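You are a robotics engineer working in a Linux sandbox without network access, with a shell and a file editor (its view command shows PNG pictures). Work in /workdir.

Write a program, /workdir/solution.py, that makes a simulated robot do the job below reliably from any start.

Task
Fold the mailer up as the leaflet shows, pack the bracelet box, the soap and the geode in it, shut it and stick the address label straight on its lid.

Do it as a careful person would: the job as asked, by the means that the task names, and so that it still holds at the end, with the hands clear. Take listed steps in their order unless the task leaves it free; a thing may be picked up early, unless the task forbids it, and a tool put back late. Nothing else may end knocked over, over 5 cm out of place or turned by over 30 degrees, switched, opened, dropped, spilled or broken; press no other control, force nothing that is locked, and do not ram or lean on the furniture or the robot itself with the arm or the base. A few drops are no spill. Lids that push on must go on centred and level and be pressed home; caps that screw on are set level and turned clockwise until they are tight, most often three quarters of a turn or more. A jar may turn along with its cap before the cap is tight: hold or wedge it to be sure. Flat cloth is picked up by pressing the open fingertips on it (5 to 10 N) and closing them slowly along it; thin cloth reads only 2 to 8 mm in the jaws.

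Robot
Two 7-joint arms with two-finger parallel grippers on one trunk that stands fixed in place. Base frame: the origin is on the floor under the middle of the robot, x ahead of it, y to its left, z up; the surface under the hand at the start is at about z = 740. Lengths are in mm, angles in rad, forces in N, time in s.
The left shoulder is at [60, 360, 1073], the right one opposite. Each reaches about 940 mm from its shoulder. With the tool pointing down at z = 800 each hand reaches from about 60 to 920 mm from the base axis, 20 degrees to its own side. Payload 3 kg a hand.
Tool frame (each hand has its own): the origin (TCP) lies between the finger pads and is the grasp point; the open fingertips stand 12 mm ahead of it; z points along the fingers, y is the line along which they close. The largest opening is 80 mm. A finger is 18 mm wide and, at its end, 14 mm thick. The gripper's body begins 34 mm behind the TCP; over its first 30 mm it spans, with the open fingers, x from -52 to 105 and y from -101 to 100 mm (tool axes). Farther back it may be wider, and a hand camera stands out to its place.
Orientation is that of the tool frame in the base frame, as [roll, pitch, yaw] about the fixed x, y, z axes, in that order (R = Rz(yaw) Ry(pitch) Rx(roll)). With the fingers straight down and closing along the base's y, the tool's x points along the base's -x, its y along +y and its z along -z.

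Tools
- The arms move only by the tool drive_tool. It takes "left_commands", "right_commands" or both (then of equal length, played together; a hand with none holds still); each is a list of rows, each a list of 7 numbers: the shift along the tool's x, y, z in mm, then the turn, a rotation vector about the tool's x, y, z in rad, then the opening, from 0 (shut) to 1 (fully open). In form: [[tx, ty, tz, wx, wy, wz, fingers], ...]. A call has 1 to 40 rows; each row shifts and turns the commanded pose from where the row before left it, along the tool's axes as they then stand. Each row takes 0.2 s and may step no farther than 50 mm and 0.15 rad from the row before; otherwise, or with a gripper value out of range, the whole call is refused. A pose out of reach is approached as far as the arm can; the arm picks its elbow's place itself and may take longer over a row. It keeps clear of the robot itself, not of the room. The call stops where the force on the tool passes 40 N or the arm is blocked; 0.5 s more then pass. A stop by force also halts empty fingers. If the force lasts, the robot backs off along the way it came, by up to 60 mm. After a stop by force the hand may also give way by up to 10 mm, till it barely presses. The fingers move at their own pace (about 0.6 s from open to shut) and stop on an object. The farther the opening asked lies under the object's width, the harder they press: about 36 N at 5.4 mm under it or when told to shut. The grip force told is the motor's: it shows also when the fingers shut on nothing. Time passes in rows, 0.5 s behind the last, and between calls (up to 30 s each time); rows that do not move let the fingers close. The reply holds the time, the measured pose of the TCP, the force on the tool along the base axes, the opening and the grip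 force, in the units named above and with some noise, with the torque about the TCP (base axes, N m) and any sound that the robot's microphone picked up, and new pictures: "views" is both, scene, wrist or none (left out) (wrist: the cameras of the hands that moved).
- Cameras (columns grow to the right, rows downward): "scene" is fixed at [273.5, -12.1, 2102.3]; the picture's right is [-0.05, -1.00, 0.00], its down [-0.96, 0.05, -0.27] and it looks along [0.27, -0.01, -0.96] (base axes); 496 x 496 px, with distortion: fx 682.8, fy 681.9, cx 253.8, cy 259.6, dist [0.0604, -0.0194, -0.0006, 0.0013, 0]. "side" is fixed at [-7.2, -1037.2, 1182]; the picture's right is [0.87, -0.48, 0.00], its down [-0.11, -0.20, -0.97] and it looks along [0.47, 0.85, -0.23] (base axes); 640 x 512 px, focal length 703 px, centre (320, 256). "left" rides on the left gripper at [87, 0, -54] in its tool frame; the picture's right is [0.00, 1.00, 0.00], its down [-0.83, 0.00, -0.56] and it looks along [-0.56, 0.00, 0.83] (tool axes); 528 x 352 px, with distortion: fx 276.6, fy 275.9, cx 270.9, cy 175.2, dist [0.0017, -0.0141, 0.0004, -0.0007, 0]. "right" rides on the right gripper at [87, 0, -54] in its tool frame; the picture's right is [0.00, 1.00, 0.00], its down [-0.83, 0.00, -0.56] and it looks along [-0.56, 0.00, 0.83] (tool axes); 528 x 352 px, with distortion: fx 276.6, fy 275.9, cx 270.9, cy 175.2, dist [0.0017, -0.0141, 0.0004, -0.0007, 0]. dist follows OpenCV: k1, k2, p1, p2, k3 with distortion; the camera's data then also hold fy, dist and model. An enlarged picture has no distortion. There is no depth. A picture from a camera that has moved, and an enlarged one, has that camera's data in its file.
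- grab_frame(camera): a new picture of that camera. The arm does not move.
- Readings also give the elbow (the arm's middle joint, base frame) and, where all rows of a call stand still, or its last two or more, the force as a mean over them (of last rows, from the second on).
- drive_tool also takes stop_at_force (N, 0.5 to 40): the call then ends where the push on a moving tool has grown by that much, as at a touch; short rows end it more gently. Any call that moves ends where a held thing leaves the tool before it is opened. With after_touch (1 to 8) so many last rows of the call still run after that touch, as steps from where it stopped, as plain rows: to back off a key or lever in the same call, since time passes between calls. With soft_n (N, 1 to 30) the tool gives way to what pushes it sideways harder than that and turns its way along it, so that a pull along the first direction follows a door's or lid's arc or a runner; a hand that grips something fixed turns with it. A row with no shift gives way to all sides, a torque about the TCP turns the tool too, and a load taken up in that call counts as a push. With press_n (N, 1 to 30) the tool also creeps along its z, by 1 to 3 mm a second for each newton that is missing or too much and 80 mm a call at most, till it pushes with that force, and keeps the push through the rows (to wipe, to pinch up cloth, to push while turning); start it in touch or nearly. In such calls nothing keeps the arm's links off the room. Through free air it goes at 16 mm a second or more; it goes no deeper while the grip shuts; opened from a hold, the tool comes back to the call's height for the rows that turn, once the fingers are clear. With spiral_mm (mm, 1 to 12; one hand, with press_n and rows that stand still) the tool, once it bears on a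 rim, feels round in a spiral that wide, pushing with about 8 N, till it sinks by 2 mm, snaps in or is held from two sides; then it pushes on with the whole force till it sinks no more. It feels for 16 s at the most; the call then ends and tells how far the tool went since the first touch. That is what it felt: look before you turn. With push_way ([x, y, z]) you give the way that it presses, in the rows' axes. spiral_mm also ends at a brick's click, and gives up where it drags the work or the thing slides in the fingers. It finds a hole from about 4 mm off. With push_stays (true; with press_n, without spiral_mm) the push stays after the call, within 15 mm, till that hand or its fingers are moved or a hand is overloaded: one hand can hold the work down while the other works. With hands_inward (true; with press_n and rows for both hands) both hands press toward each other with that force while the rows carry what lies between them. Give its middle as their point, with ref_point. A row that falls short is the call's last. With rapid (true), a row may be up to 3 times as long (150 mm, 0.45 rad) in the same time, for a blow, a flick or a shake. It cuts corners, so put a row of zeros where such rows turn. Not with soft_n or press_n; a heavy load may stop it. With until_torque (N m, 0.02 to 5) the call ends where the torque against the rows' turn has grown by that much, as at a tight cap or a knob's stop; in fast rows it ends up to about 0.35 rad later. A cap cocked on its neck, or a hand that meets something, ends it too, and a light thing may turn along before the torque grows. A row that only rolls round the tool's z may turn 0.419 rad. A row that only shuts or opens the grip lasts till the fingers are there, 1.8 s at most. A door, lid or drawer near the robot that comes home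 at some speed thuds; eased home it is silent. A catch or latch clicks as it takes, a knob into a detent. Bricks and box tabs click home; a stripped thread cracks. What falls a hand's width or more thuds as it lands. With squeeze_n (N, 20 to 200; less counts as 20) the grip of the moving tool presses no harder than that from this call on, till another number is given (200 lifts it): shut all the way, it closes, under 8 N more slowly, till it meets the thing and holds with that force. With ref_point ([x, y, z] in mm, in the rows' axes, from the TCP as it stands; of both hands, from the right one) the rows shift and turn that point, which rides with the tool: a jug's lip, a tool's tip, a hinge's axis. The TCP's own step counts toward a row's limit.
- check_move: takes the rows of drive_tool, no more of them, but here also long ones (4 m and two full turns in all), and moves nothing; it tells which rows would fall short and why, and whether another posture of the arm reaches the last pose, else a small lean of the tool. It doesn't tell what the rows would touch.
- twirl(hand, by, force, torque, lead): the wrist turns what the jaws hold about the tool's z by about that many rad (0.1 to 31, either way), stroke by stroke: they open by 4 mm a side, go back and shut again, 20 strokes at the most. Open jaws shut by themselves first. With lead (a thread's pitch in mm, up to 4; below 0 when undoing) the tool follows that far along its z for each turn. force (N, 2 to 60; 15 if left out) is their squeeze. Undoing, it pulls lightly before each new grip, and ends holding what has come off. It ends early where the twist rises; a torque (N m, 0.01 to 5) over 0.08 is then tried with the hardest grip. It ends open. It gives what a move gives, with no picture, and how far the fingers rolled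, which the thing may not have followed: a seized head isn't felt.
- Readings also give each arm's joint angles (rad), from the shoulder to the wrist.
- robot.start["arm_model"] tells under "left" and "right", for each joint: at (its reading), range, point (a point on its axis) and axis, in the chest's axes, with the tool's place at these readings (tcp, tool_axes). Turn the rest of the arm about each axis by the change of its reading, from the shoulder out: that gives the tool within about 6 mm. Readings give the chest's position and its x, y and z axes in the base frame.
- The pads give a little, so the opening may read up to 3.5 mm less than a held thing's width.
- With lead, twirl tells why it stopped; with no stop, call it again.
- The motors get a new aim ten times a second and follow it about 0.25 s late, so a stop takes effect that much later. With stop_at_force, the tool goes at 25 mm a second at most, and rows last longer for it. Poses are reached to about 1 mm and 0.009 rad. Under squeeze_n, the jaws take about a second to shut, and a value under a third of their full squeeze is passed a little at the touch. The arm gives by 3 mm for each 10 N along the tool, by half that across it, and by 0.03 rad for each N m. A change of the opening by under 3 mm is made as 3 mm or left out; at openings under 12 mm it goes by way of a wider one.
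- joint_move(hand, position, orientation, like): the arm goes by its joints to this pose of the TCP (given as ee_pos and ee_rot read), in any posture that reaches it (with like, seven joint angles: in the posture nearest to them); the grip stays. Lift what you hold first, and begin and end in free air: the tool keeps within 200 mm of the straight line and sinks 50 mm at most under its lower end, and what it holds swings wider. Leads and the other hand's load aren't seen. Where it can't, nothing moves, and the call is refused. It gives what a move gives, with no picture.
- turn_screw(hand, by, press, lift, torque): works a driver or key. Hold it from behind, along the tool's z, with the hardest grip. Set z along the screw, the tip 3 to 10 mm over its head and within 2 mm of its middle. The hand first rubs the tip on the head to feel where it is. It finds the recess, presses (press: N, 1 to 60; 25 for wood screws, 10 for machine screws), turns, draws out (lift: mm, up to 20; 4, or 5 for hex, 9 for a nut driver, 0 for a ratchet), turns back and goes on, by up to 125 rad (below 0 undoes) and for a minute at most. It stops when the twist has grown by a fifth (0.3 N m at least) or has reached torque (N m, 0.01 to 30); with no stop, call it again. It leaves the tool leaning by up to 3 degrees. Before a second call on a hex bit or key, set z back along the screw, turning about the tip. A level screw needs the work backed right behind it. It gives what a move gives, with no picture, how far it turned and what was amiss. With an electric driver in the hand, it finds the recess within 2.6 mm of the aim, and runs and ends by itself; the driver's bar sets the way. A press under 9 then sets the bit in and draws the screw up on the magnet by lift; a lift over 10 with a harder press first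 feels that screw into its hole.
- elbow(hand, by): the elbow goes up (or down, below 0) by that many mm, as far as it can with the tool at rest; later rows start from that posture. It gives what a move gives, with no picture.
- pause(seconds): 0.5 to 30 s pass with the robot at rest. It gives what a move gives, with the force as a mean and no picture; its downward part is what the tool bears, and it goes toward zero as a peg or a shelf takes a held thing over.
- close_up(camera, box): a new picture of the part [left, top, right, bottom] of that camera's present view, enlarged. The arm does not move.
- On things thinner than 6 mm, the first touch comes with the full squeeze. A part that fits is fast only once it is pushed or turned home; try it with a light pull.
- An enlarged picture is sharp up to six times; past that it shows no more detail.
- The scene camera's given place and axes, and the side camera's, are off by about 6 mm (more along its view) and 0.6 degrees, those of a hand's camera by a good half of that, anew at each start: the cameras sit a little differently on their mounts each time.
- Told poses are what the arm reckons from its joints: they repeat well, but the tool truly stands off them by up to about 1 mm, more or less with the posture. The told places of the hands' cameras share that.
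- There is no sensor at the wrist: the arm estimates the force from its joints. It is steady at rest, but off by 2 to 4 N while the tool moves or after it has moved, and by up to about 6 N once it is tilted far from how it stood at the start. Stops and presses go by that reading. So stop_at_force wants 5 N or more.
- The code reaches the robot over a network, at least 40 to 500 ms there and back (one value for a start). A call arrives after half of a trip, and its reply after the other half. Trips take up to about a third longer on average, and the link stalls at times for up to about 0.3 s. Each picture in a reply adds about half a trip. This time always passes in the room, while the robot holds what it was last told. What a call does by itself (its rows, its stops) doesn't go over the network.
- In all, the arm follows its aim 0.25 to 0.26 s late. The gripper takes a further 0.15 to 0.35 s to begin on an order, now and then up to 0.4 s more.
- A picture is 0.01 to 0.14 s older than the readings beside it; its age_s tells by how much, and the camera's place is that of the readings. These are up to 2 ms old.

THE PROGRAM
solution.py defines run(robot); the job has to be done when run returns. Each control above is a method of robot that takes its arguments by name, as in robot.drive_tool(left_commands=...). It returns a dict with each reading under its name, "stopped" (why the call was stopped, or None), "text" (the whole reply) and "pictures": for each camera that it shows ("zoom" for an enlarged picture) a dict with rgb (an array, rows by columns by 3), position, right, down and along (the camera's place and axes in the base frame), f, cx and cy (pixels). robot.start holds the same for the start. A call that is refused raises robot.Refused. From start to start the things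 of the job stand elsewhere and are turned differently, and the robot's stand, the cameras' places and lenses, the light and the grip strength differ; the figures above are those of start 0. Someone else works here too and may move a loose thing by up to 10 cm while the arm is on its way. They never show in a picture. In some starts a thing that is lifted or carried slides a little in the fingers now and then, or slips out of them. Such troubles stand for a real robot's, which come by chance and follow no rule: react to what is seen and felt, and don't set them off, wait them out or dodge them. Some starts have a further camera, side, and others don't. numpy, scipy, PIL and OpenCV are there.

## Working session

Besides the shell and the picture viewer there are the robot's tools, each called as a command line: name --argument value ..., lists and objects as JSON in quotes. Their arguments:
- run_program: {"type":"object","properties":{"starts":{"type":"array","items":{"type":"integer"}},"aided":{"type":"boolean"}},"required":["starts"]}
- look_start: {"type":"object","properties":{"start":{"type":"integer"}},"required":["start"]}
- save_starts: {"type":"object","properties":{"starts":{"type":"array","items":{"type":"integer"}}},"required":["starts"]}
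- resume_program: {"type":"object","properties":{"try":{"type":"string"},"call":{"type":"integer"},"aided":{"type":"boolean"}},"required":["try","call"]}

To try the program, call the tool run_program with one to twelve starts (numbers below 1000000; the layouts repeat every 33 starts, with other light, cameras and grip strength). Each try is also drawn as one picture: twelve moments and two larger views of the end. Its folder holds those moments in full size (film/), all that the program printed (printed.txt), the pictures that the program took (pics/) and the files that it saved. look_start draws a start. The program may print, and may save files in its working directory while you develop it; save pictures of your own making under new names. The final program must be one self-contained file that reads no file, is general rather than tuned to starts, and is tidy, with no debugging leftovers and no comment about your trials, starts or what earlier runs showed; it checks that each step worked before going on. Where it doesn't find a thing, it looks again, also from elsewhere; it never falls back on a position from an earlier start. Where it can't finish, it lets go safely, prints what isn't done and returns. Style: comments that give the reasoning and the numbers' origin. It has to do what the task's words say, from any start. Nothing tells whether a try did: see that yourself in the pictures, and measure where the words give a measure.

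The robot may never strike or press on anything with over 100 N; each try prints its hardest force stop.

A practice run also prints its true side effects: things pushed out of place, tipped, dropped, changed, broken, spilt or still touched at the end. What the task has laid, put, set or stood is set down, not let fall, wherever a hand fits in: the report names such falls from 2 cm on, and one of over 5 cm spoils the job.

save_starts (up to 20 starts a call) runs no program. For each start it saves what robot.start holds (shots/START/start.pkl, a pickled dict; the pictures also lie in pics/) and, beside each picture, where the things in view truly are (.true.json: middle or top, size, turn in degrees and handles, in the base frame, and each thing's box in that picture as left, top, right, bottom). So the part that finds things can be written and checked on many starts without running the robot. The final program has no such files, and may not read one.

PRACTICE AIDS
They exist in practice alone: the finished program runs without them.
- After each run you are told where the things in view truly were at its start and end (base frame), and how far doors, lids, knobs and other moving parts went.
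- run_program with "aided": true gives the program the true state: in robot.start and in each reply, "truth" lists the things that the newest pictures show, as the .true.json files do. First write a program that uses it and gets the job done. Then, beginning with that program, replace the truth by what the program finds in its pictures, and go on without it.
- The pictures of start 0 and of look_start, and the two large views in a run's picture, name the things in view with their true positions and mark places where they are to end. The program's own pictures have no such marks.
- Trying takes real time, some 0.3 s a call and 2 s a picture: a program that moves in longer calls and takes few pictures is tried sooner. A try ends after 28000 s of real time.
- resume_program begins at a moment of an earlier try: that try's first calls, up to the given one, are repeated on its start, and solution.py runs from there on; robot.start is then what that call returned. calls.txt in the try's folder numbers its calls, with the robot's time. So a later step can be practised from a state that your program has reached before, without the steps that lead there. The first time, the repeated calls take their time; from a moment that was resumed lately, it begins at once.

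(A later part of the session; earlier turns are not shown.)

```bash
cd /workdir; cat src/c_*.py
```

```text
# ---------------------------------------------------------------- the room

class Room:
    """What is known to stand on the table, and how far a hand is from it."""
    CELL = 5.
    GRID = plane((650, 0), 760, CELL, TABLE)
    CLUTTER_HEIGHT = 250.               # taken for whatever hides the table and is not part of the job
    FREE_DEPTH = 530.                   # the back of the bench holds brown cartons, which can't be told from it

    def __init__(self):
        self.mailer = None
        self.label = None
        self.goods = {}
        self.edge = None
        self.clutter = None

    def chart(self, views):
        """Finds the table's front edge and how far each place is from the things that are not part of the job.

        A large thing stands where no view shows bare table. Seen from aside a slim one hides the table only at its
        very foot, so beyond the goods it is enough that most views don't show it."""
        x, y = self.GRID[..., 0], self.GRID[..., 1]
        seen, wood, teal = np.zeros((3, *x.shape))
        for view in views:
            wooden = (view.red > .05) & (view.red < .25) & (view.blue > -.5) & (view.light > .25) & (view.light < 1.2)
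            wooden &= view.red + view.blue < -.05       # the floor is redder than the table
            on_hand = view.camera.name in HANDS         # the arms hide much from the scene camera
            for count, mask in ((seen, view.clear & on_hand), (wood, wooden & view.clear), (teal, view.teal)):
                count += view.sample(mask, self.GRID) > .5
        bare = (wood > 0) | largest_patch(ndimage.binary_opening(teal > 0, iterations=4))
        share = ndimage.minimum_filter1d(bare[:, (y[0] > -200) & (y[0] < 450)].mean(1), 13, origin=-6)
        self.edge = float(x[np.argmax(share > .6), 0])
        known = (x < self.edge + 25) | (y < self.label[1, 3]) & (x < self.label[0, 3] + 120)
        for centre, radius in [(good[:2, 3], 60) for good in self.goods.values()] + [(self.feeder()[0][:2, 3], 135)]:
            known |= np.hypot(x - centre[0], y - centre[1]) < radius
        large = ndimage.binary_opening(~ndimage.binary_opening(bare | known, iterations=2), iterations=2)
        slim = ndimage.binary_opening((wood < .55 * seen) & ~known & (y > max(good[1, 3] for good in self.goods.values()) + 60) & (y > 480))
        self.clutter = ndimage.distance_transform_edt(~(large | slim | (x > self.edge + self.FREE_DEPTH))) * self.CELL

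    def feeder(self):
        """The feeder's box, lengthened by the label that stands out of it."""
        overhang = LABEL[1] / 2
        return (self.label @ pose([(FEEDER[0] - overhang) / 2, 0, -FEEDER[2] / 2]),
                np.array([FEEDER[0] + overhang, FEEDER[1], FEEDER[2]]) / 2)

    def fixed_gaps(self, points):
        """Distances from the things that must stay where they are."""
        gaps = np.full(points.shape[:-1], 1e3)
        if self.label is not None:
            gaps = box_distance(*self.feeder(), points)
        if self.clutter is not None:
            cells = np.clip(np.rint((points[..., :2] - self.GRID[0, 0, :2]) / self.CELL).astype(int), 0, len(self.GRID) - 1)
            over = np.maximum(points[..., 2] - TABLE - self.CLUTTER_HEIGHT, 0)
            gaps = np.minimum(gaps, np.hypot(self.clutter[cells[..., 0], cells[..., 1]], over))
        return gaps

    def goods_gaps(self, points, but=None):
        gaps = np.full(points.shape[:-1], 1e3)
        for name, frame in self.goods.items():
            if name != but:
                half = np.array(GOODS[name]) / 2
                gaps = np.minimum(gaps, box_distance(raised(frame, half[2]), half, points))
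        return gaps

    def gaps(self, balls):
        """The least distance from anything, for each set of balls."""
        points = balls[..., :3]
        gaps = np.minimum.reduce([self.fixed_gaps(points), self.goods_gaps(points), points[..., 2] - TABLE])
        for frame, half in panel_boxes(self.mailer) if self.mailer else ():
            gaps = np.minimum(gaps, box_distance(frame, half, points))
        return (gaps - balls[..., 3]).min(-1)


def balls_at(P, opening, load=None):
    balls = hand_balls(opening) if load is None else np.vstack([hand_balls(opening), load])
    return np.c_[apply(P, balls[:, :3]), balls[:, 3]]


def gaps_between(a, b):
    apart = np.linalg.norm(a[..., :, None, :3] - b[..., None, :, :3], axis=-1)
    return (apart - a[..., :, None, 3] - b[..., None, :, 3]).min((-1, -2))


# ---------------------------------------------------------------- the arms

def turn_between(A, B):
    return Rotation.from_matrix(A[:3, :3].T @ B[:3, :3]).as_rotvec()


def blend(hand, A, B):
    """Poses from A to B, 12 mm and 2.5 degrees apart at most, rolling the way that the wrist can."""
    def parts(P):
        top = -P[:3, 2]
        lean = np.degrees(np.arccos(np.clip(top[2], -1, 1))) * np.r_[unit(bearing(top) + 90), 0]
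        camera = bearing(rotation(-lean) @ P[:3, 0])
        return np.r_[P[:3, 3], lean, wrap(camera, -40 if hand == 'left' else 40)]     # the last joint's range
    a, b = parts(A), parts(B)
    count = max(np.linalg.norm(b[:3] - a[:3]) / 12, (np.linalg.norm(b[3:6] - a[3:6]) + abs(b[6] - a[6])) / 2.5, 1)
    return [pose(p[:3], rotation(p[3:6]) @ down(p[6])) for p in np.linspace(a, b, int(np.ceil(count)) + 1)[1:]]


class Arms:
    """Drives the hands: along given paths for the work, round obstacles in between."""

    def __init__(self, robot, room):
        self.robot, self.room = robot, room
        self.readings = dict(robot.start)
        self.jaws = {hand: min(80., self.opening(hand)) for hand in HANDS}
        self.aim = {hand: self.pose(hand) for hand in HANDS}
        self.load = dict.fromkeys(HANDS)            # balls round what a hand carries
        self.elbows_out = 0.                        # how far, where both hands work upright and side by side
        self.wary = False                           # the last way through free air was not free

    def pose(self, hand):
        return pose(self.readings[hand + '_ee_pos'], Rotation.from_euler('xyz', self.readings[hand + '_ee_rot']).as_matrix())

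    def opening(self, hand):
        return float(self.readings[hand + '_opening'])

    def give(self, hand):
        """How far the hand is held off its aim: the arm yields by about 0.4 mm for each newton."""
        return self.pose(hand)[:3, 3] - self.aim[hand][:3, 3]

    def balls(self, hand, loaded=True):
        return balls_at(self.pose(hand), self.opening(hand), self.load[hand] if loaded else None)

    def joints(self, hand, angles):
        """A point on each joint's axis, and the axes, at these joint angles."""
        model = self.robot.start['arm_model'][hand]
        M, points, axes = pose(self.readings['chest position'], np.transpose(self.readings['chest axes'])), [], []
        for point, axis, at, angle in zip(model['point'], model['axis'], model['at'], angles):
            points.append(apply(M, point))
            axes.append(M[:3, :3] @ axis)
            R = rotation(np.degrees(angle - at) * np.array(axis))
            M = M @ pose(point - R @ point, R)
        return np.array(points), np.array(axes)

    def forearm(self, hand):
        """Balls along the forearm, from the wrist's middle (fifth joint) to the elbow (fourth), with the room that the robot keeps."""
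        points = self.joints(hand, self.readings[hand + '_joint angles'])[0]
        return np.c_[np.linspace(points[4], points[3], 6), np.full(6, 80.)]

    def take_posture(self, hand, angles):
        """Goes to the posture nearest to these joint angles that leaves the tool where it is."""
        try:
            self.note(self.robot.joint_move(hand=hand, like=[float(angle) for angle in angles],
                                            position=self.readings[hand + '_ee_pos'], orientation=self.readings[hand + '_ee_rot']))
        except self.robot.Refused:
            pass                        # a better posture is a help, not a need

    def spread_elbow(self, hand, wanted):
        """Swings an elbow outward, the tool at rest, if it has crept 50 mm farther inward than wanted.

        Each forearm bulges by 130 mm on its inner side. With the elbows out the bulges face the chest and not each other."""
        outward = unit(bearing(self.pose(hand)[:2, 3] - SHOULDER[hand]) + 90 * OUTWARD[hand])
        low, high = np.transpose(self.robot.start['arm_model'][hand]['range'])

        def out(angles):
            return (self.joints(hand, angles)[0][3, :2] - SHOULDER[hand]) @ outward
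        postures = [np.array(self.readings[hand + '_joint angles'])]
        if out(postures[0]) > wanted - 50:
            return
        while out(postures[-1]) < wanted and len(postures) < 60:
            points, axes = self.joints(hand, postures[-1])
            idle = .05 * np.linalg.svd(np.c_[axes, np.cross(points, axes) / 500].T)[2][-1]        # leaves the tool in place
            angles = max(postures[-1] + idle, postures[-1] - idle, key=out)
            if out(angles) <= out(postures[-1]) or min((angles - low).min(), (high - angles).min()) < .1:
                break
            postures.append(angles)
        for angles in postures[:0:-10][::-1]:       # in short moves, so that the tool strays by a few mm only
            self.take_posture(hand, angles)

    def straighten(self, hand):
        """Puts an arm in free air back into its plain posture, so that it works alike whatever went before.

        The first and third joint wind up against each other as the upper arm passes upright. Wound far, they
        unwind without swinging the hand only where the upper arm is upright again: 545 mm before the shoulder."""
        P, (_, _, wound, _, wrist, _, _) = self.aim[hand], self.readings[hand + '_joint angles']
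        far = abs(wound) > 1.3 or abs(wrist) > 1.7
        if far:
            self.travel({hand: tip([605, OUTWARD[hand] * 320, TABLE + 310], down(OUTWARD[hand] * 140))})
        if far or abs(wound) > .2:
            angles = self.readings[hand + '_joint angles']
            self.take_posture(hand, [angles[0] + angles[2], 0, 0, angles[3], 0, 1, angles[6]])
            self.aim[hand] = self.pose(hand)
        if far:
            self.travel({hand: P})

    def note(self, reply):
        self.readings.update(reply)
        return reply

    def pause(self, seconds):
        self.note(self.robot.pause(seconds=seconds))

    def rows(self, tracks, indices):
        """The robot's commands that lead from the present aim through these entries (pose, opening) of the tracks."""
        commands = {}
        for hand, track in tracks.items():
            A, commands[hand + '_commands'] = self.aim[hand], []
            for P, opening in (track[min(index, len(track) - 1)] for index in indices):
                row = *A[:3, :3].T @ (P[:3, 3] - A[:3, 3]), *turn_between(A, P), opening / 80
                commands[hand + '_commands'].append([float(c) for c in row])
                A = P
        return commands

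    def play(self, tracks, **options):
        """Drives along the tracks, one entry a row. Returns whether a held thing left the fingers."""
        length = max(map(len, tracks.values()))
        for first in range(0, length, 40):
            indices = range(first, min(first + 40, length))
            reply = self.note(self.robot.drive_tool(**self.rows(tracks, indices), **options))
            for hand, track in tracks.items():
                self.aim[hand], self.jaws[hand] = track[min(indices[-1], len(track) - 1)]
            short = 'out of reach' in reply['text'] and max(np.linalg.norm(self.give(hand)) for hand in tracks) > 12
            if reply['stopped'] or short:
                if 'held thing' in (reply['stopped'] or ''):
                    self.aim.update({hand: self.pose(hand) for hand in tracks})
                    return True
                self.aim = {hand: self.pose(hand) for hand in HANDS}        # a stop slackens both arms
                raise Knock(reply['stopped']) if reply['stopped'] else Trouble('a hand did not reach its place')
        return False

    def can_play(self, tracks):
        length = max(map(len, tracks.values()))
        indices = np.linspace(length - 1, 0, min(length, 12), endpoint=False).astype(int)[::-1]
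        return 'fall short' not in self.robot.check_move(**self.rows(tracks, indices))['text']

    def move(self, paths, step=10., jaws=None, **options):
        """Straight through the given poses, `step` mm a row, the hands keeping pace with each other."""
        paths = {hand: path if isinstance(path, list) else [path] for hand, path in paths.items()}
        jaws = {**self.jaws, **(jaws or {})}
        tracks = {hand: [] for hand in paths}
        at = dict(self.aim)
        for index in range(max(map(len, paths.values()))):
            to = {hand: path[min(index, len(path) - 1)] for hand, path in paths.items()}
            count = int(np.ceil(max(max(np.linalg.norm(to[hand][:3, 3] - at[hand][:3, 3]) / step,
                                        np.linalg.norm(turn_between(at[hand], to[hand])) / .1, 1) for hand in paths)))
            for hand in paths:
                A, shift, turn = at[hand], to[hand][:3, 3] - at[hand][:3, 3], np.degrees(turn_between(at[hand], to[hand]))
                tracks[hand] += [(pose(A[:3, 3] + t * shift, A[:3, :3] @ rotation(t * turn)), jaws[hand])
                                 for t in np.arange(1, count + 1) / count]
            at = to
        if self.play(tracks, **options):
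            # Card that slides out from between the fingers ends a call as a dropped thing does.
            if any(self.load[hand] is not None for hand in paths):
                raise Trouble('the thing slipped out of the fingers')
            self.move(at, step, jaws, **options)

    def grip(self, hand, opening, **options):
        self.move({hand: self.aim[hand]}, jaws={hand: opening}, **options)

    def land(self, places, depth):
        """Comes down on the places, slowly at the end since the arm stops late, and aims `depth` below them.

        An arm that aims straight down also pushes away from its shoulder, with a third of the force. That is all
        the friction there is between card and table, so the aim is drawn toward the shoulder to cancel it."""
        self.move({hand: raised(P, 4.5) for hand, P in places.items()}, 8)
        aims = {**self.aim, **{hand: moved(P, depth * np.r_[.3 * unit(bearing(SHOULDER[hand] - P[:2, 3])), -1])
                               for hand, P in places.items()}}
        try:
            self.move({hand: aims[hand] for hand in places}, 1.2 if depth < 3 else 1.5)
        except Knock:       # the table is so hard that even this touch can trip the force stop
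            self.move(aims, 1.2)

    def feel(self, places):
        """Touches down on the places and returns by how much each lies higher than thought."""
        self.land(places, 2.5)
        for _ in range(2):
            short = {hand: raised(self.aim[hand], -1.5) for hand in places if self.give(hand)[2] < 1.2}
            if short:
                self.move(short, 1.5)
        return {hand: self.pose(hand)[2, 3] - P[2, 3] for hand, P in places.items()}

    def routes(self, hand, goal, opening, other=None):
        """Tracks to the goal that keep clear of the room and of the balls `other`: the roomy ones first, shortest first."""
        start, before = self.aim[hand], self.jaws[hand]

        def gaps(track):
            balls = np.array([balls_at(P, jaws, self.load[hand]) for P, jaws in track])
            return np.minimum(self.room.gaps(balls), 1e3 if other is None else gaps_between(balls, other))

        def leg(A, B, jaws):
            track = [(P, jaws) for P in blend(hand, A, B)] if A is not B else []
            return track, gaps(track) if track else []

        def doors(P):
            """Ways out of a tight place: none, back along the fingers, up, and out to the hand's own side."""
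            shifts = [-70 * P[:3, 2]] + [[0, OUTWARD[hand] * y, z] for y, z in ((0, 40), (0, 100), (0, 180), (0, 270), (120, 20), (140, 140))]
            return [P] + [moved(P, shift) for shift in shifts if P[2, 3] + shift[2] < TABLE + 400]

        balls = balls_at(goal, opening)
        if (balls[:, 2] - balls[:, 3]).min() < TABLE or other is not None and gaps_between(balls, other) < 2:
            return
        ends = gaps([(start, before), (goal, opening)])
        ways = [(A, B, out, into) for ins in [[(B, leg(B, goal, opening)) for B in doors(goal)]]
                for A, out in ((A, leg(start, A, before)) for A in doors(start)) for B, into in ins]
        tight = []
        for A, B, out, into in sorted(ways, key=lambda way: 12 * len(way[2][0] + way[3][0]) + np.linalg.norm((way[0] - way[1])[:3, 3])):
            legs = out, leg(A, B, opening), into
            track, found = [row for part in legs for row in part[0]], np.concatenate([part[1] for part in legs])
            # 25 mm are kept where possible; near its ends the way may be as tight as they are.
            need = np.repeat([min(25, ends[0] - 3), 25, min(25, ends[1] - 3)], [len(part[0]) for part in legs])
            index = np.arange(len(track))
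            slack = (found - np.minimum.reduce([need, ends[0] - 3 + 3 * index, ends[1] - 3 + 3 * index[::-1]])).min()
            # A stop takes 0.25 s to act: 12 mm a row keeps a blow small; three times that only far from everything.
            near = ndimage.minimum_filter1d(found, 5) < 55
            track = [row for k, row in enumerate(track) if near[k] or k % 3 == 2 or k >= len(track) - 2]
            if slack >= 0:
                yield track
            elif found.min() >= min(2, ends.min() - 3):
                tight.append((slack, track))
        yield from (track for _, track in sorted(tight, key=lambda way: -way[0]))

    def travel(self, goals, jaws=None):
        """Takes the hands through free air to their goals, together if they can, else one after the other."""
        jaws = {**self.jaws, **(jaws or {})}
        if len(goals) == 2:
            tracks = {hand: next(self.routes(hand, goals[hand], jaws[hand]), None) for hand in HANDS}
            if all(tracks.values()):
                length = max(map(len, tracks.values()))
                apart = gaps_between(*(np.array([balls_at(*tracks[hand][min(index, len(tracks[hand]) - 1)], self.load[hand])
                                                 for index in range(length)]) for hand in HANDS))
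                if apart[-1] > 2 and apart.min() > min(45, apart[0] - 3, apart[-1] - 3) and self.can_play(tracks):
                    return self.arrive(tracks)

        def other(hand):
            return np.vstack([self.balls(opposite(hand)), self.forearm(opposite(hand))])
        for hand in sorted(goals, key=lambda hand: -gaps_between(balls_at(goals[hand], jaws[hand]), other(hand))):
            routes = islice(self.routes(hand, goals[hand], jaws[hand], other(hand)), 10)
            track = next((track for track in routes if self.can_play({hand: track})), None)
            if track is None:
                raise Trouble(f'no clear way for the {hand} hand')
            self.arrive({hand: track})

    def arrive(self, tracks):
        """Plays the tracks, then counts on from where the hands truly are, so that the arm's standing error drops out."""
        try:
            slipped = self.play(tracks, **({'stop_at_force': 15} if self.wary else {}))
        except Knock:
            self.wary = True
            raise
        self.wary = False
        if slipped:
            raise Trouble('the thing slipped out of the fingers')
        for hand in tracks:
            self.spread_elbow(hand, self.elbows_out)
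        for attempt in range(3):
            self.aim.update({hand: self.pose(hand) for hand in tracks})
            off = {hand: max(np.linalg.norm(self.aim[hand][:3, 3] - track[-1][0][:3, 3]),
                             200 * np.linalg.norm(turn_between(self.aim[hand], track[-1][0]))) for hand, track in tracks.items()}
            if max(off.values()) < 5:
                return
            if max(off.values()) > 60 or attempt == 2:
                raise Trouble(f'the {max(off, key=off.get)} hand did not reach its place')
            self.move({hand: track[-1][0] for hand, track in tracks.items()}, 8)

    def withdraw(self):
        """Lets go of any card and draws the hands back along their fingers, last the one that holds the box down."""
        self.pause(.5)
        self.aim = {hand: self.pose(hand) for hand in HANDS}
        goals = {hand: raised(self.aim[hand] @ pose([0, 0, -45]), 10) for hand in HANDS if self.room.gaps(self.balls(hand)) < 30}
        waiting = sorted(goals, key=lambda hand: self.readings[hand + '_force'][2])
        for hand in 2 * waiting:        # an arm that is blocked by the other gets a second turn
            if hand not in goals:
                continue
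            try:
                if self.load[hand] is None and 1 < self.opening(hand) < 40:
                    self.grip(hand, self.opening(hand) + 40)
                self.move({hand: goals[hand]}, 5)
                del goals[hand]
            except Trouble:
                for either in HANDS:
                    self.spread_elbow(either, 100.)
                    self.aim[either] = self.pose(either)


def opposite(hand):
    return HANDS[hand == 'left']


def reach_left(hand, P):
    """How much farther the arm could stretch at this pose.

    Its wrist gets 720 mm from the shoulder and lies 207 mm behind the tool's origin, 88 mm off the tool's axis."""
    arm = P[:3, 3] - 207 * P[:3, 2] - [*SHOULDER[hand], 1073]
    return 720 - np.hypot(arm @ P[:3, 2], np.linalg.norm(np.cross(arm, P[:3, 2])) - 88)


def camera_pose(hand, target, side, elevation, distance):
    """The tool pose whose camera looks at the target from the bearing `side`, or as nearly so as the arm allows."""
    eye = np.asarray(target) + distance * np.r_[cos(elevation) * unit(side), sin(elevation)]
    eye[0] = max(eye[0], 300)                       # in front of the chest
    arm = eye[:2] - SHOULDER[hand]
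    eye[:2] -= arm * max(0, 1 - 650 / np.linalg.norm(arm))
    side, elevation = bearing(eye - target), bearing([np.linalg.norm((eye - target)[:2]), eye[2] - target[2]])
    R = down(side, side, 56 - elevation)            # the camera looks 34 degrees off the fingers' line
    return pose(eye - R @ [87, 0, -54], R)
```

```bash
cd /workdir; cat src/d_*.py; cat src/f_*.py
```

```text
# ---------------------------------------------------------------- hand poses in the mailer's frame

LID_CREASE = np.array([54., 59.])       # (v, z) of the lid's crease once the back wall stands
LID_TOP, WALL_TOP = 60.5, 61.
EARS = {1: 'back ear', -1: 'front ear'}
EAR_CORNER = (114.3, 107.7)             # on the flat blank; the highest point of an ear whose wall leans out
PALM = 46.5                             # from the fingertips
LID_LENGTH, TUCK_LENGTH, WALL_LENGTH = 104., 51.3, 57.5
SQUEEZE_JAWS = {'left': 0., 'right': 80.}
LABEL_PLACE = np.array([10., 2.])       # the leaflet shows the label a little right of the lid's middle
LABEL_ON_LID = flat(*LABEL_PLACE, 90, LID_TOP)


def holding(v, toward, lean):
    """Open fingertips on the flat card at v, the hand leant out of the way toward +v or -v."""
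    return tip([0, v, CARD], down(90 * toward, 90 * toward, lean), x=8)


def underneath(v, z, toward, lean):
    """The upper edge of open fingertips at (v, z), reaching in under a panel from +v or -v."""
    return tip([0, v, z], down(90 * toward, 90 * toward, lean), x=-8)


def at_edge(crease, way, length, angle, push):
    """The flat outer side of an open finger against the cut edge of a panel that stands at `angle`, aimed `push` into it."""
    radius = length - push
    point = [25, crease + way * (radius * cos(angle) + .9 * sin(angle)), CARD / 2 + radius * sin(angle) - .9 * cos(angle)]
    return finger_edge(point, down(180), [0, -way], 80)


def under_front(angle, lean, overlap, length=WALL_LENGTH):
    """Fingers under the front wall, `overlap` past its edge."""
    edge = np.array([-54 - length * cos(angle) - 1.5 * sin(angle), 1.5 + length * sin(angle) - 1.5 * cos(angle)])
    slope = max(angle, 90 - lean)
    return underneath(*(edge + overlap * np.array([cos(slope), -sin(slope)])), -1, lean)


def under_back(angle, radius, most=50):
    """Fingers at an angle and radius about the back wall's crease, leant as far as the camera clears the table."""
    height = radius * sin(angle)
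    return underneath(54 + radius * cos(angle), height, 1, min(most, ramp(height, 11, 24, 45, 43, 58, 50)))


def behind_ear(s, angle, gap=0.):
    """Closed fingers behind the back ear on side s, leant so as to dodge the lid's wing."""
    camera, lean_to, lean, z, offset = (np.interp(angle, (0, 45, 90, 135), values) for values in (
        (-45, -60, -75, -90), (-25, -30, -50, -70), (40, 38, 25, 25), (34, 34, 30, 22), (21, 16, 16, 15)))
    if s < 0:
        camera, lean_to = 180 - camera, 180 - lean_to
    u, v = np.array([90, 54 + .14 * z]) + 38 * unit(-angle) + (offset + gap) * unit(90 - angle)
    return tip([s * u, v, z], down(camera, lean_to, lean))


def astride_ear(s, angle):
    """Fingers astride the front ear on side s, near its tip so that they clear the wall when it is overfolded.

    They hold the wall 5 degrees off square, which keeps the ear's lower edge off the base."""
    way = 90 - s * (90 - angle)
    return pose([s * 90, -54, CARD / 2], rotation([5, 0, 0])) @ tip([*(38 * unit(way)), 32.5], down(way + 180))


def on_side(s, u, v, z):
    """Fingertips that press down on side s, the hand turned and leant to leave room for the other one."""
    return tip([s * u, v, z], down(90 - 90 * s, 90 - 90 * s, 8))


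def beside_flap(s, u, z, lean=0., opening=80., v=0.):
    """The inward finger's outer edge at (u, z) on side s, the hand leant outward."""
    return finger_edge([s * u, v, z], down(-90, 90 - 90 * s, lean), [-s, 0], opening)


def past_flap_tip(outer, top, inner, overlap, lean):
    """(u, z) of a finger that lies against a side flap with these folds, `overlap` past its tip."""
    total = outer + top + inner
    return (np.array([93, 1.5]) + 58 * unit(outer) + 7 * unit(outer + top) + 55.2 * unit(total)
            + 1.5 * unit(total - 90) - overlap * unit(max(total, 90 - lean)))


def at_wing(s, angle, gap=0.):
    """Closed fingers, coming from the side, with their corner 37 mm out on a wing of the upright lid."""
    radius = ramp(angle, 0, 36, 30, 30, 60, 26, 90, 27, 120, 36, 150, 41)
    offset = ramp(angle, 0, 15.5, 30, 14, 60, 9, 90, 3, 120, 9, 150, 14) + gap
    point = np.array([81.3, 56]) + radius * unit(-angle) + offset * unit(90 - angle)
    return tip([s * point[0], point[1], 122], down(90 - 90 * s, 90 - 90 * s, 70))


def astride_nose(rise, tuck, opening=None, lean=None):
    """One fingertip on the lid, which stands `rise` over shut, and one on the tuck flap. Also gives the opening."""
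    def way(angle):
        return unit(180 - angle)
    on_lid = LID_CREASE + 75 * way(rise) + 1.5 * way(rise + 90)
    on_tuck = LID_CREASE + LID_LENGTH * way(rise) + 22 * way(rise - tuck) + 1.5 * way(rise - tuck + 90)
    opening = np.linalg.norm(on_lid - on_tuck) if opening is None else opening
    lean = bearing(on_lid - on_tuck) if lean is None else lean
    return tip([0, *(on_lid - opening / 2 * unit(lean))], down(180, -90, lean)), opening


def at_label(skew, back, z, lean=52):
    """In the label's frame: the right hand at its near right corner, turned `skew` from its length toward the robot.

    19 mm before the feeder the lower finger clears the peel bar; leant 52 degrees the hand clears the table."""
    return tip([*([-19, -30] + back * unit(-90 - skew)), z], down(180 - skew, -90 - skew, lean))


def laying_label(skew, height, back=0.):
    """The right hand with the label's corner `height` over the lid and its far end at its place."""
    free = np.array([76, -42]) @ unit(-skew)        # how far the label stands out of the fingers
    corner = LABEL_PLACE + [32, -19] + (np.sqrt(free ** 2 - height ** 2) - free + back) * unit(-skew)
    return tip([*corner, LID_TOP + height], down(-90 - skew, -skew, 59))


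# ---------------------------------------------------------------- where to work

def stance(poses, outline):
    return np.vstack([balls_at(P, opening) for P, opening in poses] + [np.c_[outline, np.zeros(len(outline))]])


# The farthest that hands and card stand out while the front and back walls are folded (lid to the left) ...
WALL_STANCE = stance([(at_edge(-54, -1, WALL_LENGTH, 0, -8), 80), (under_front(17, 26, 8, 72), 80),
                      (under_front(70, 35, 10, 75), 80), (at_edge(215.5, 1, TUCK_LENGTH, 0, -8), 80),
                      (underneath(285, 12, 1, 24), 80)], BLANK_POINTS)
# ... while the ears and side walls are (lid away from the robot), with the circle that the flaps sweep in the turn to there ...
SIDE_STANCE = stance([(P, opening) for s in SIDE for P, opening in (
    (moved(behind_ear(s, 0, 16), [25 * s, 0, 0]), 0), (behind_ear(s, 45), 0), (beside_flap(s, 224, 0), 80),
    (beside_flap(s, 225, 52, 15, v=-14), 80))],
    [[*(222 * unit(a)), 0] for a in (*range(-10, 110, 6), *range(170, 290, 6))])
# ... and while the box is packed, shut and labelled.
LID_STANCE = stance([(moved(at_wing(s, angle, 15), [u * s, 0, 0]), 0) for s in SIDE for angle in (0, 80) for u in (0, 45)]
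                    + [(laying_label(0, 18, back), 13) for back in (0, 50)],
                    [[135 * s, v, 0] for s in SIDE for v in (-75, 110)])


def stance_gap(room, balls, frame):
    return (room.fixed_gaps(apply(frame, balls[:, :3])) - balls[:, 3]).min()


def work_place(room, balls, yaw, liked_y, ys):
    """The place on the table, within both arms' reach, that leaves the stance the most room."""
    nearest = max(470., room.edge + 75)
    liked_x = np.clip(room.edge + 130, 520, 570)

    def worth(place):
        gap = stance_gap(room, balls, flat(*place, yaw))
        return min(gap, 20) + .25 * min(gap, 45) - .05 * abs(place[0] - liked_x) - .04 * abs(place[1] - liked_y)
    x, y = max(((x, y) for x in np.arange(nearest, max(nearest, 610) + 1, 10) for y in ys), key=worth)
    return {'x': x, 'y': float(y), 'yaw': float(yaw)}


def squeezes(sector):
    """Pairs of points on opposite edges (right hand's, left hand's) for a blank turned near `sector`."""
    if sector % 180:
        pairs = [((u, v), (-u, v)) for u, v in ((139.2, 78), (213.2, 0), (130.4, 175), (139.2, -78))]
    else:
        pairs = [((s * a, -111.5), (s * b, v)) for a, b, v in ((28, 28, 266.8), (50, 106, 202)) for s in SIDE]
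    return [pair if sector in (-90, 0) else pair[::-1] for pair in pairs]


def squeezing(pair, push):
    """Both hands' poses with a finger's flat side on the table against each of a pair of edges.

    The right hand reaches over the card with open jaws and uses its outer finger: that keeps its body off the feeder.
    Both lean a little, since a fingertip that comes down flat jars the arm."""
    across = bearing(np.subtract(pair[1], pair[0]))
    return {'right': tip([*(pair[0] + push * unit(across)), .7], down(across + 90, across + 180, 3), y=-40),
            'left': tip([*(pair[1] - push * unit(across)), 0], down(across + 90, across + 180, 2), y=-14)}


def squeeze_stance(pair):
    return stance([(P, SQUEEZE_JAWS[hand]) for hand, P in squeezing(pair, -9).items()], BLANK_POINTS[::2])


def between(a, b, count):
    """Frames of a blank that slides and turns about its centre of area from state a to state b."""
    centre = np.array([0, 60., 0])
    start, end = (apply(frame_of(state), centre) for state in (a, b))
    turn = wrap(b['yaw'] - a['yaw'])
    return [flat(*(start + t * (end - start))[:2], a['yaw'] + t * turn) @ pose(-centre) for t in np.linspace(0, 1, count)]


def slide_cost(room, frames, pair, mind_goods):
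    balls = squeeze_stance(pair)
    points = np.array([apply(frame, balls[:, :3]) for frame in frames])
    gaps = np.minimum(room.fixed_gaps(points), room.goods_gaps(points)) if mind_goods else room.fixed_gaps(points)
    margins = [(gaps - balls[:, 3]).min(1), np.array([apply(frame, [0, 60, 0])[0] for frame in frames]) - room.edge - 35]
    for (hand, P), point in zip(squeezing(pair, -9).items(), pair):
        finger = np.array([apply(frame, [*point, 0])[0] for frame in frames])
        middle = np.array([(frame @ P)[:2, 3] for frame in frames])
        # Fingers stay on the table, in front of the trunk and within the 814 mm that an upright hand reaches.
        margins += [finger - room.edge + 5, middle[:, 0] - 310, 800 - np.linalg.norm(middle - SHOULDER[hand], axis=1)]
    margins = np.array(margins)
    return (np.maximum(30 - margins, 0) ** 2 + 30 * np.maximum(6 - margins, 0) ** 2).sum(0).mean()


def plan_slides(room, start, goal, mind_goods=True):
    """Slides (pair of edges, end state) that take the flat blank to the goal, a quarter turn at most each."""
    yaw = wrap(start['yaw'])
    sign = int(np.sign(yaw))
    sectors = [sign * turn for turn in range(90 * int(np.ceil(max(abs(yaw) - 58, 0) / 90)), -1, -90)]

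    def leg(a, b, sector, count):
        frames = between(a, b, count)
        cost, pair = min((slide_cost(room, frames, pair, mind_goods) + 10 * rank, pair)
                         for rank, pair in enumerate(squeezes(sector)))
        return cost + .002 * ((a['x'] - b['x']) ** 2 + (a['y'] - b['y']) ** 2), pair

    ways = [(0., start, [])]
    for sector in sectors:
        stops = [goal]
        if sector:
            stops = [{'x': x, 'y': y, 'yaw': sector - sign * turn} for turn in (35, 45, 55)
                     for x in room.edge + np.arange(60, 320, 30) for y in np.arange(-160., 240, 30)]
            stops = sorted(stops, key=lambda stop: leg(stop, stop, sector, 1)[0] + leg(stop, stop, sector - sign * 90, 1)[0] + .001 * sum(
                (stop[k] - end[k]) ** 2 for k in 'xy' for end in (start, goal)))[:14]
        reached = []
        for stop in stops:
            options = [(cost, slides, leg(at, stop, sector, 9)) for cost, at, slides in ways]
            cost, slides, (more, pair) = min(options, key=lambda option: option[0] + option[2][0])
            reached.append((cost + more, stop, slides + [(pair, stop)]))
        ways = reached
    return ways[0][2]


def work_places(room):
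    """Where the walls, the sides and the lid are folded. The feeder and the room's other things decide."""
    return {'walls': work_place(room, WALL_STANCE, 0, -70, range(-130, 150, 10)),
            'sides': work_place(room, SIDE_STANCE, -90, 30, range(-30, 210, 10)),
            'lid': work_place(room, LID_STANCE, -90, 30, range(-30, 210, 10))}


def ground_in_use(room, slides, places):
    """Distance of each place of the room's grid from where card or a low part of a hand will pass."""
    used = np.zeros(room.GRID.shape[:2], np.uint8)

    def mark(frame, balls):
        cells = (apply(frame, balls[:, :3])[:, 1::-1] - room.GRID[0, 0, 1::-1]) / room.CELL
        cv2.fillConvexPoly(used, cv2.convexHull(np.int32(cells[balls[:, 3] == 0])), 1)
        for cell, ball in zip(cells, balls):
            if ball[2] - ball[3] < 32:
                cv2.circle(used, tuple(int(c) for c in cell), int(ball[3] / room.CELL + 1), 1, -1)
    at = room.mailer
    mark(frame_of(at), stance([], BLANK_POINTS))
    for pair, stop in slides:
        for frame in between(at, stop, 9):
            mark(frame, squeeze_stance(pair))
        at = stop
    for place, balls in zip(places.values(), (WALL_STANCE, SIDE_STANCE, LID_STANCE)):
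        mark(frame_of(place), balls)
    return ndimage.distance_transform_edt(used == 0) * room.CELL


def parking_place(room, name, near, in_use):
    """Bare table out of the work's way, well within the left arm's reach and clear of the other goods."""
    points = room.GRID
    reach = np.linalg.norm(points[..., :2] - SHOULDER['left'], axis=-1)
    radius = np.hypot(*GOODS[name][:2]) / 2
    margin = np.minimum.reduce([
        in_use - radius, room.fixed_gaps(points) - 100, room.goods_gaps(points, name) - radius - 15,
        points[..., 0] - room.edge - radius + 10, 780 - reach, points[..., 0] - 330])
    worth = np.minimum(margin, 30) - .01 * np.linalg.norm(points[..., :2] - near, axis=-1)
    return points[np.unravel_index(np.argmax(worth), worth.shape)][:2]


def run(robot):
    job = Job(robot)
    steps = job.steps()
    for index, step in enumerate(steps):
        if not job.attempt(*step):
            job.arms.withdraw()
            print('Not done:', ', '.join(what for what, *_ in steps[index:]))
            return
    print('Done: the mailer is folded, packed, shut and labelled.')
```

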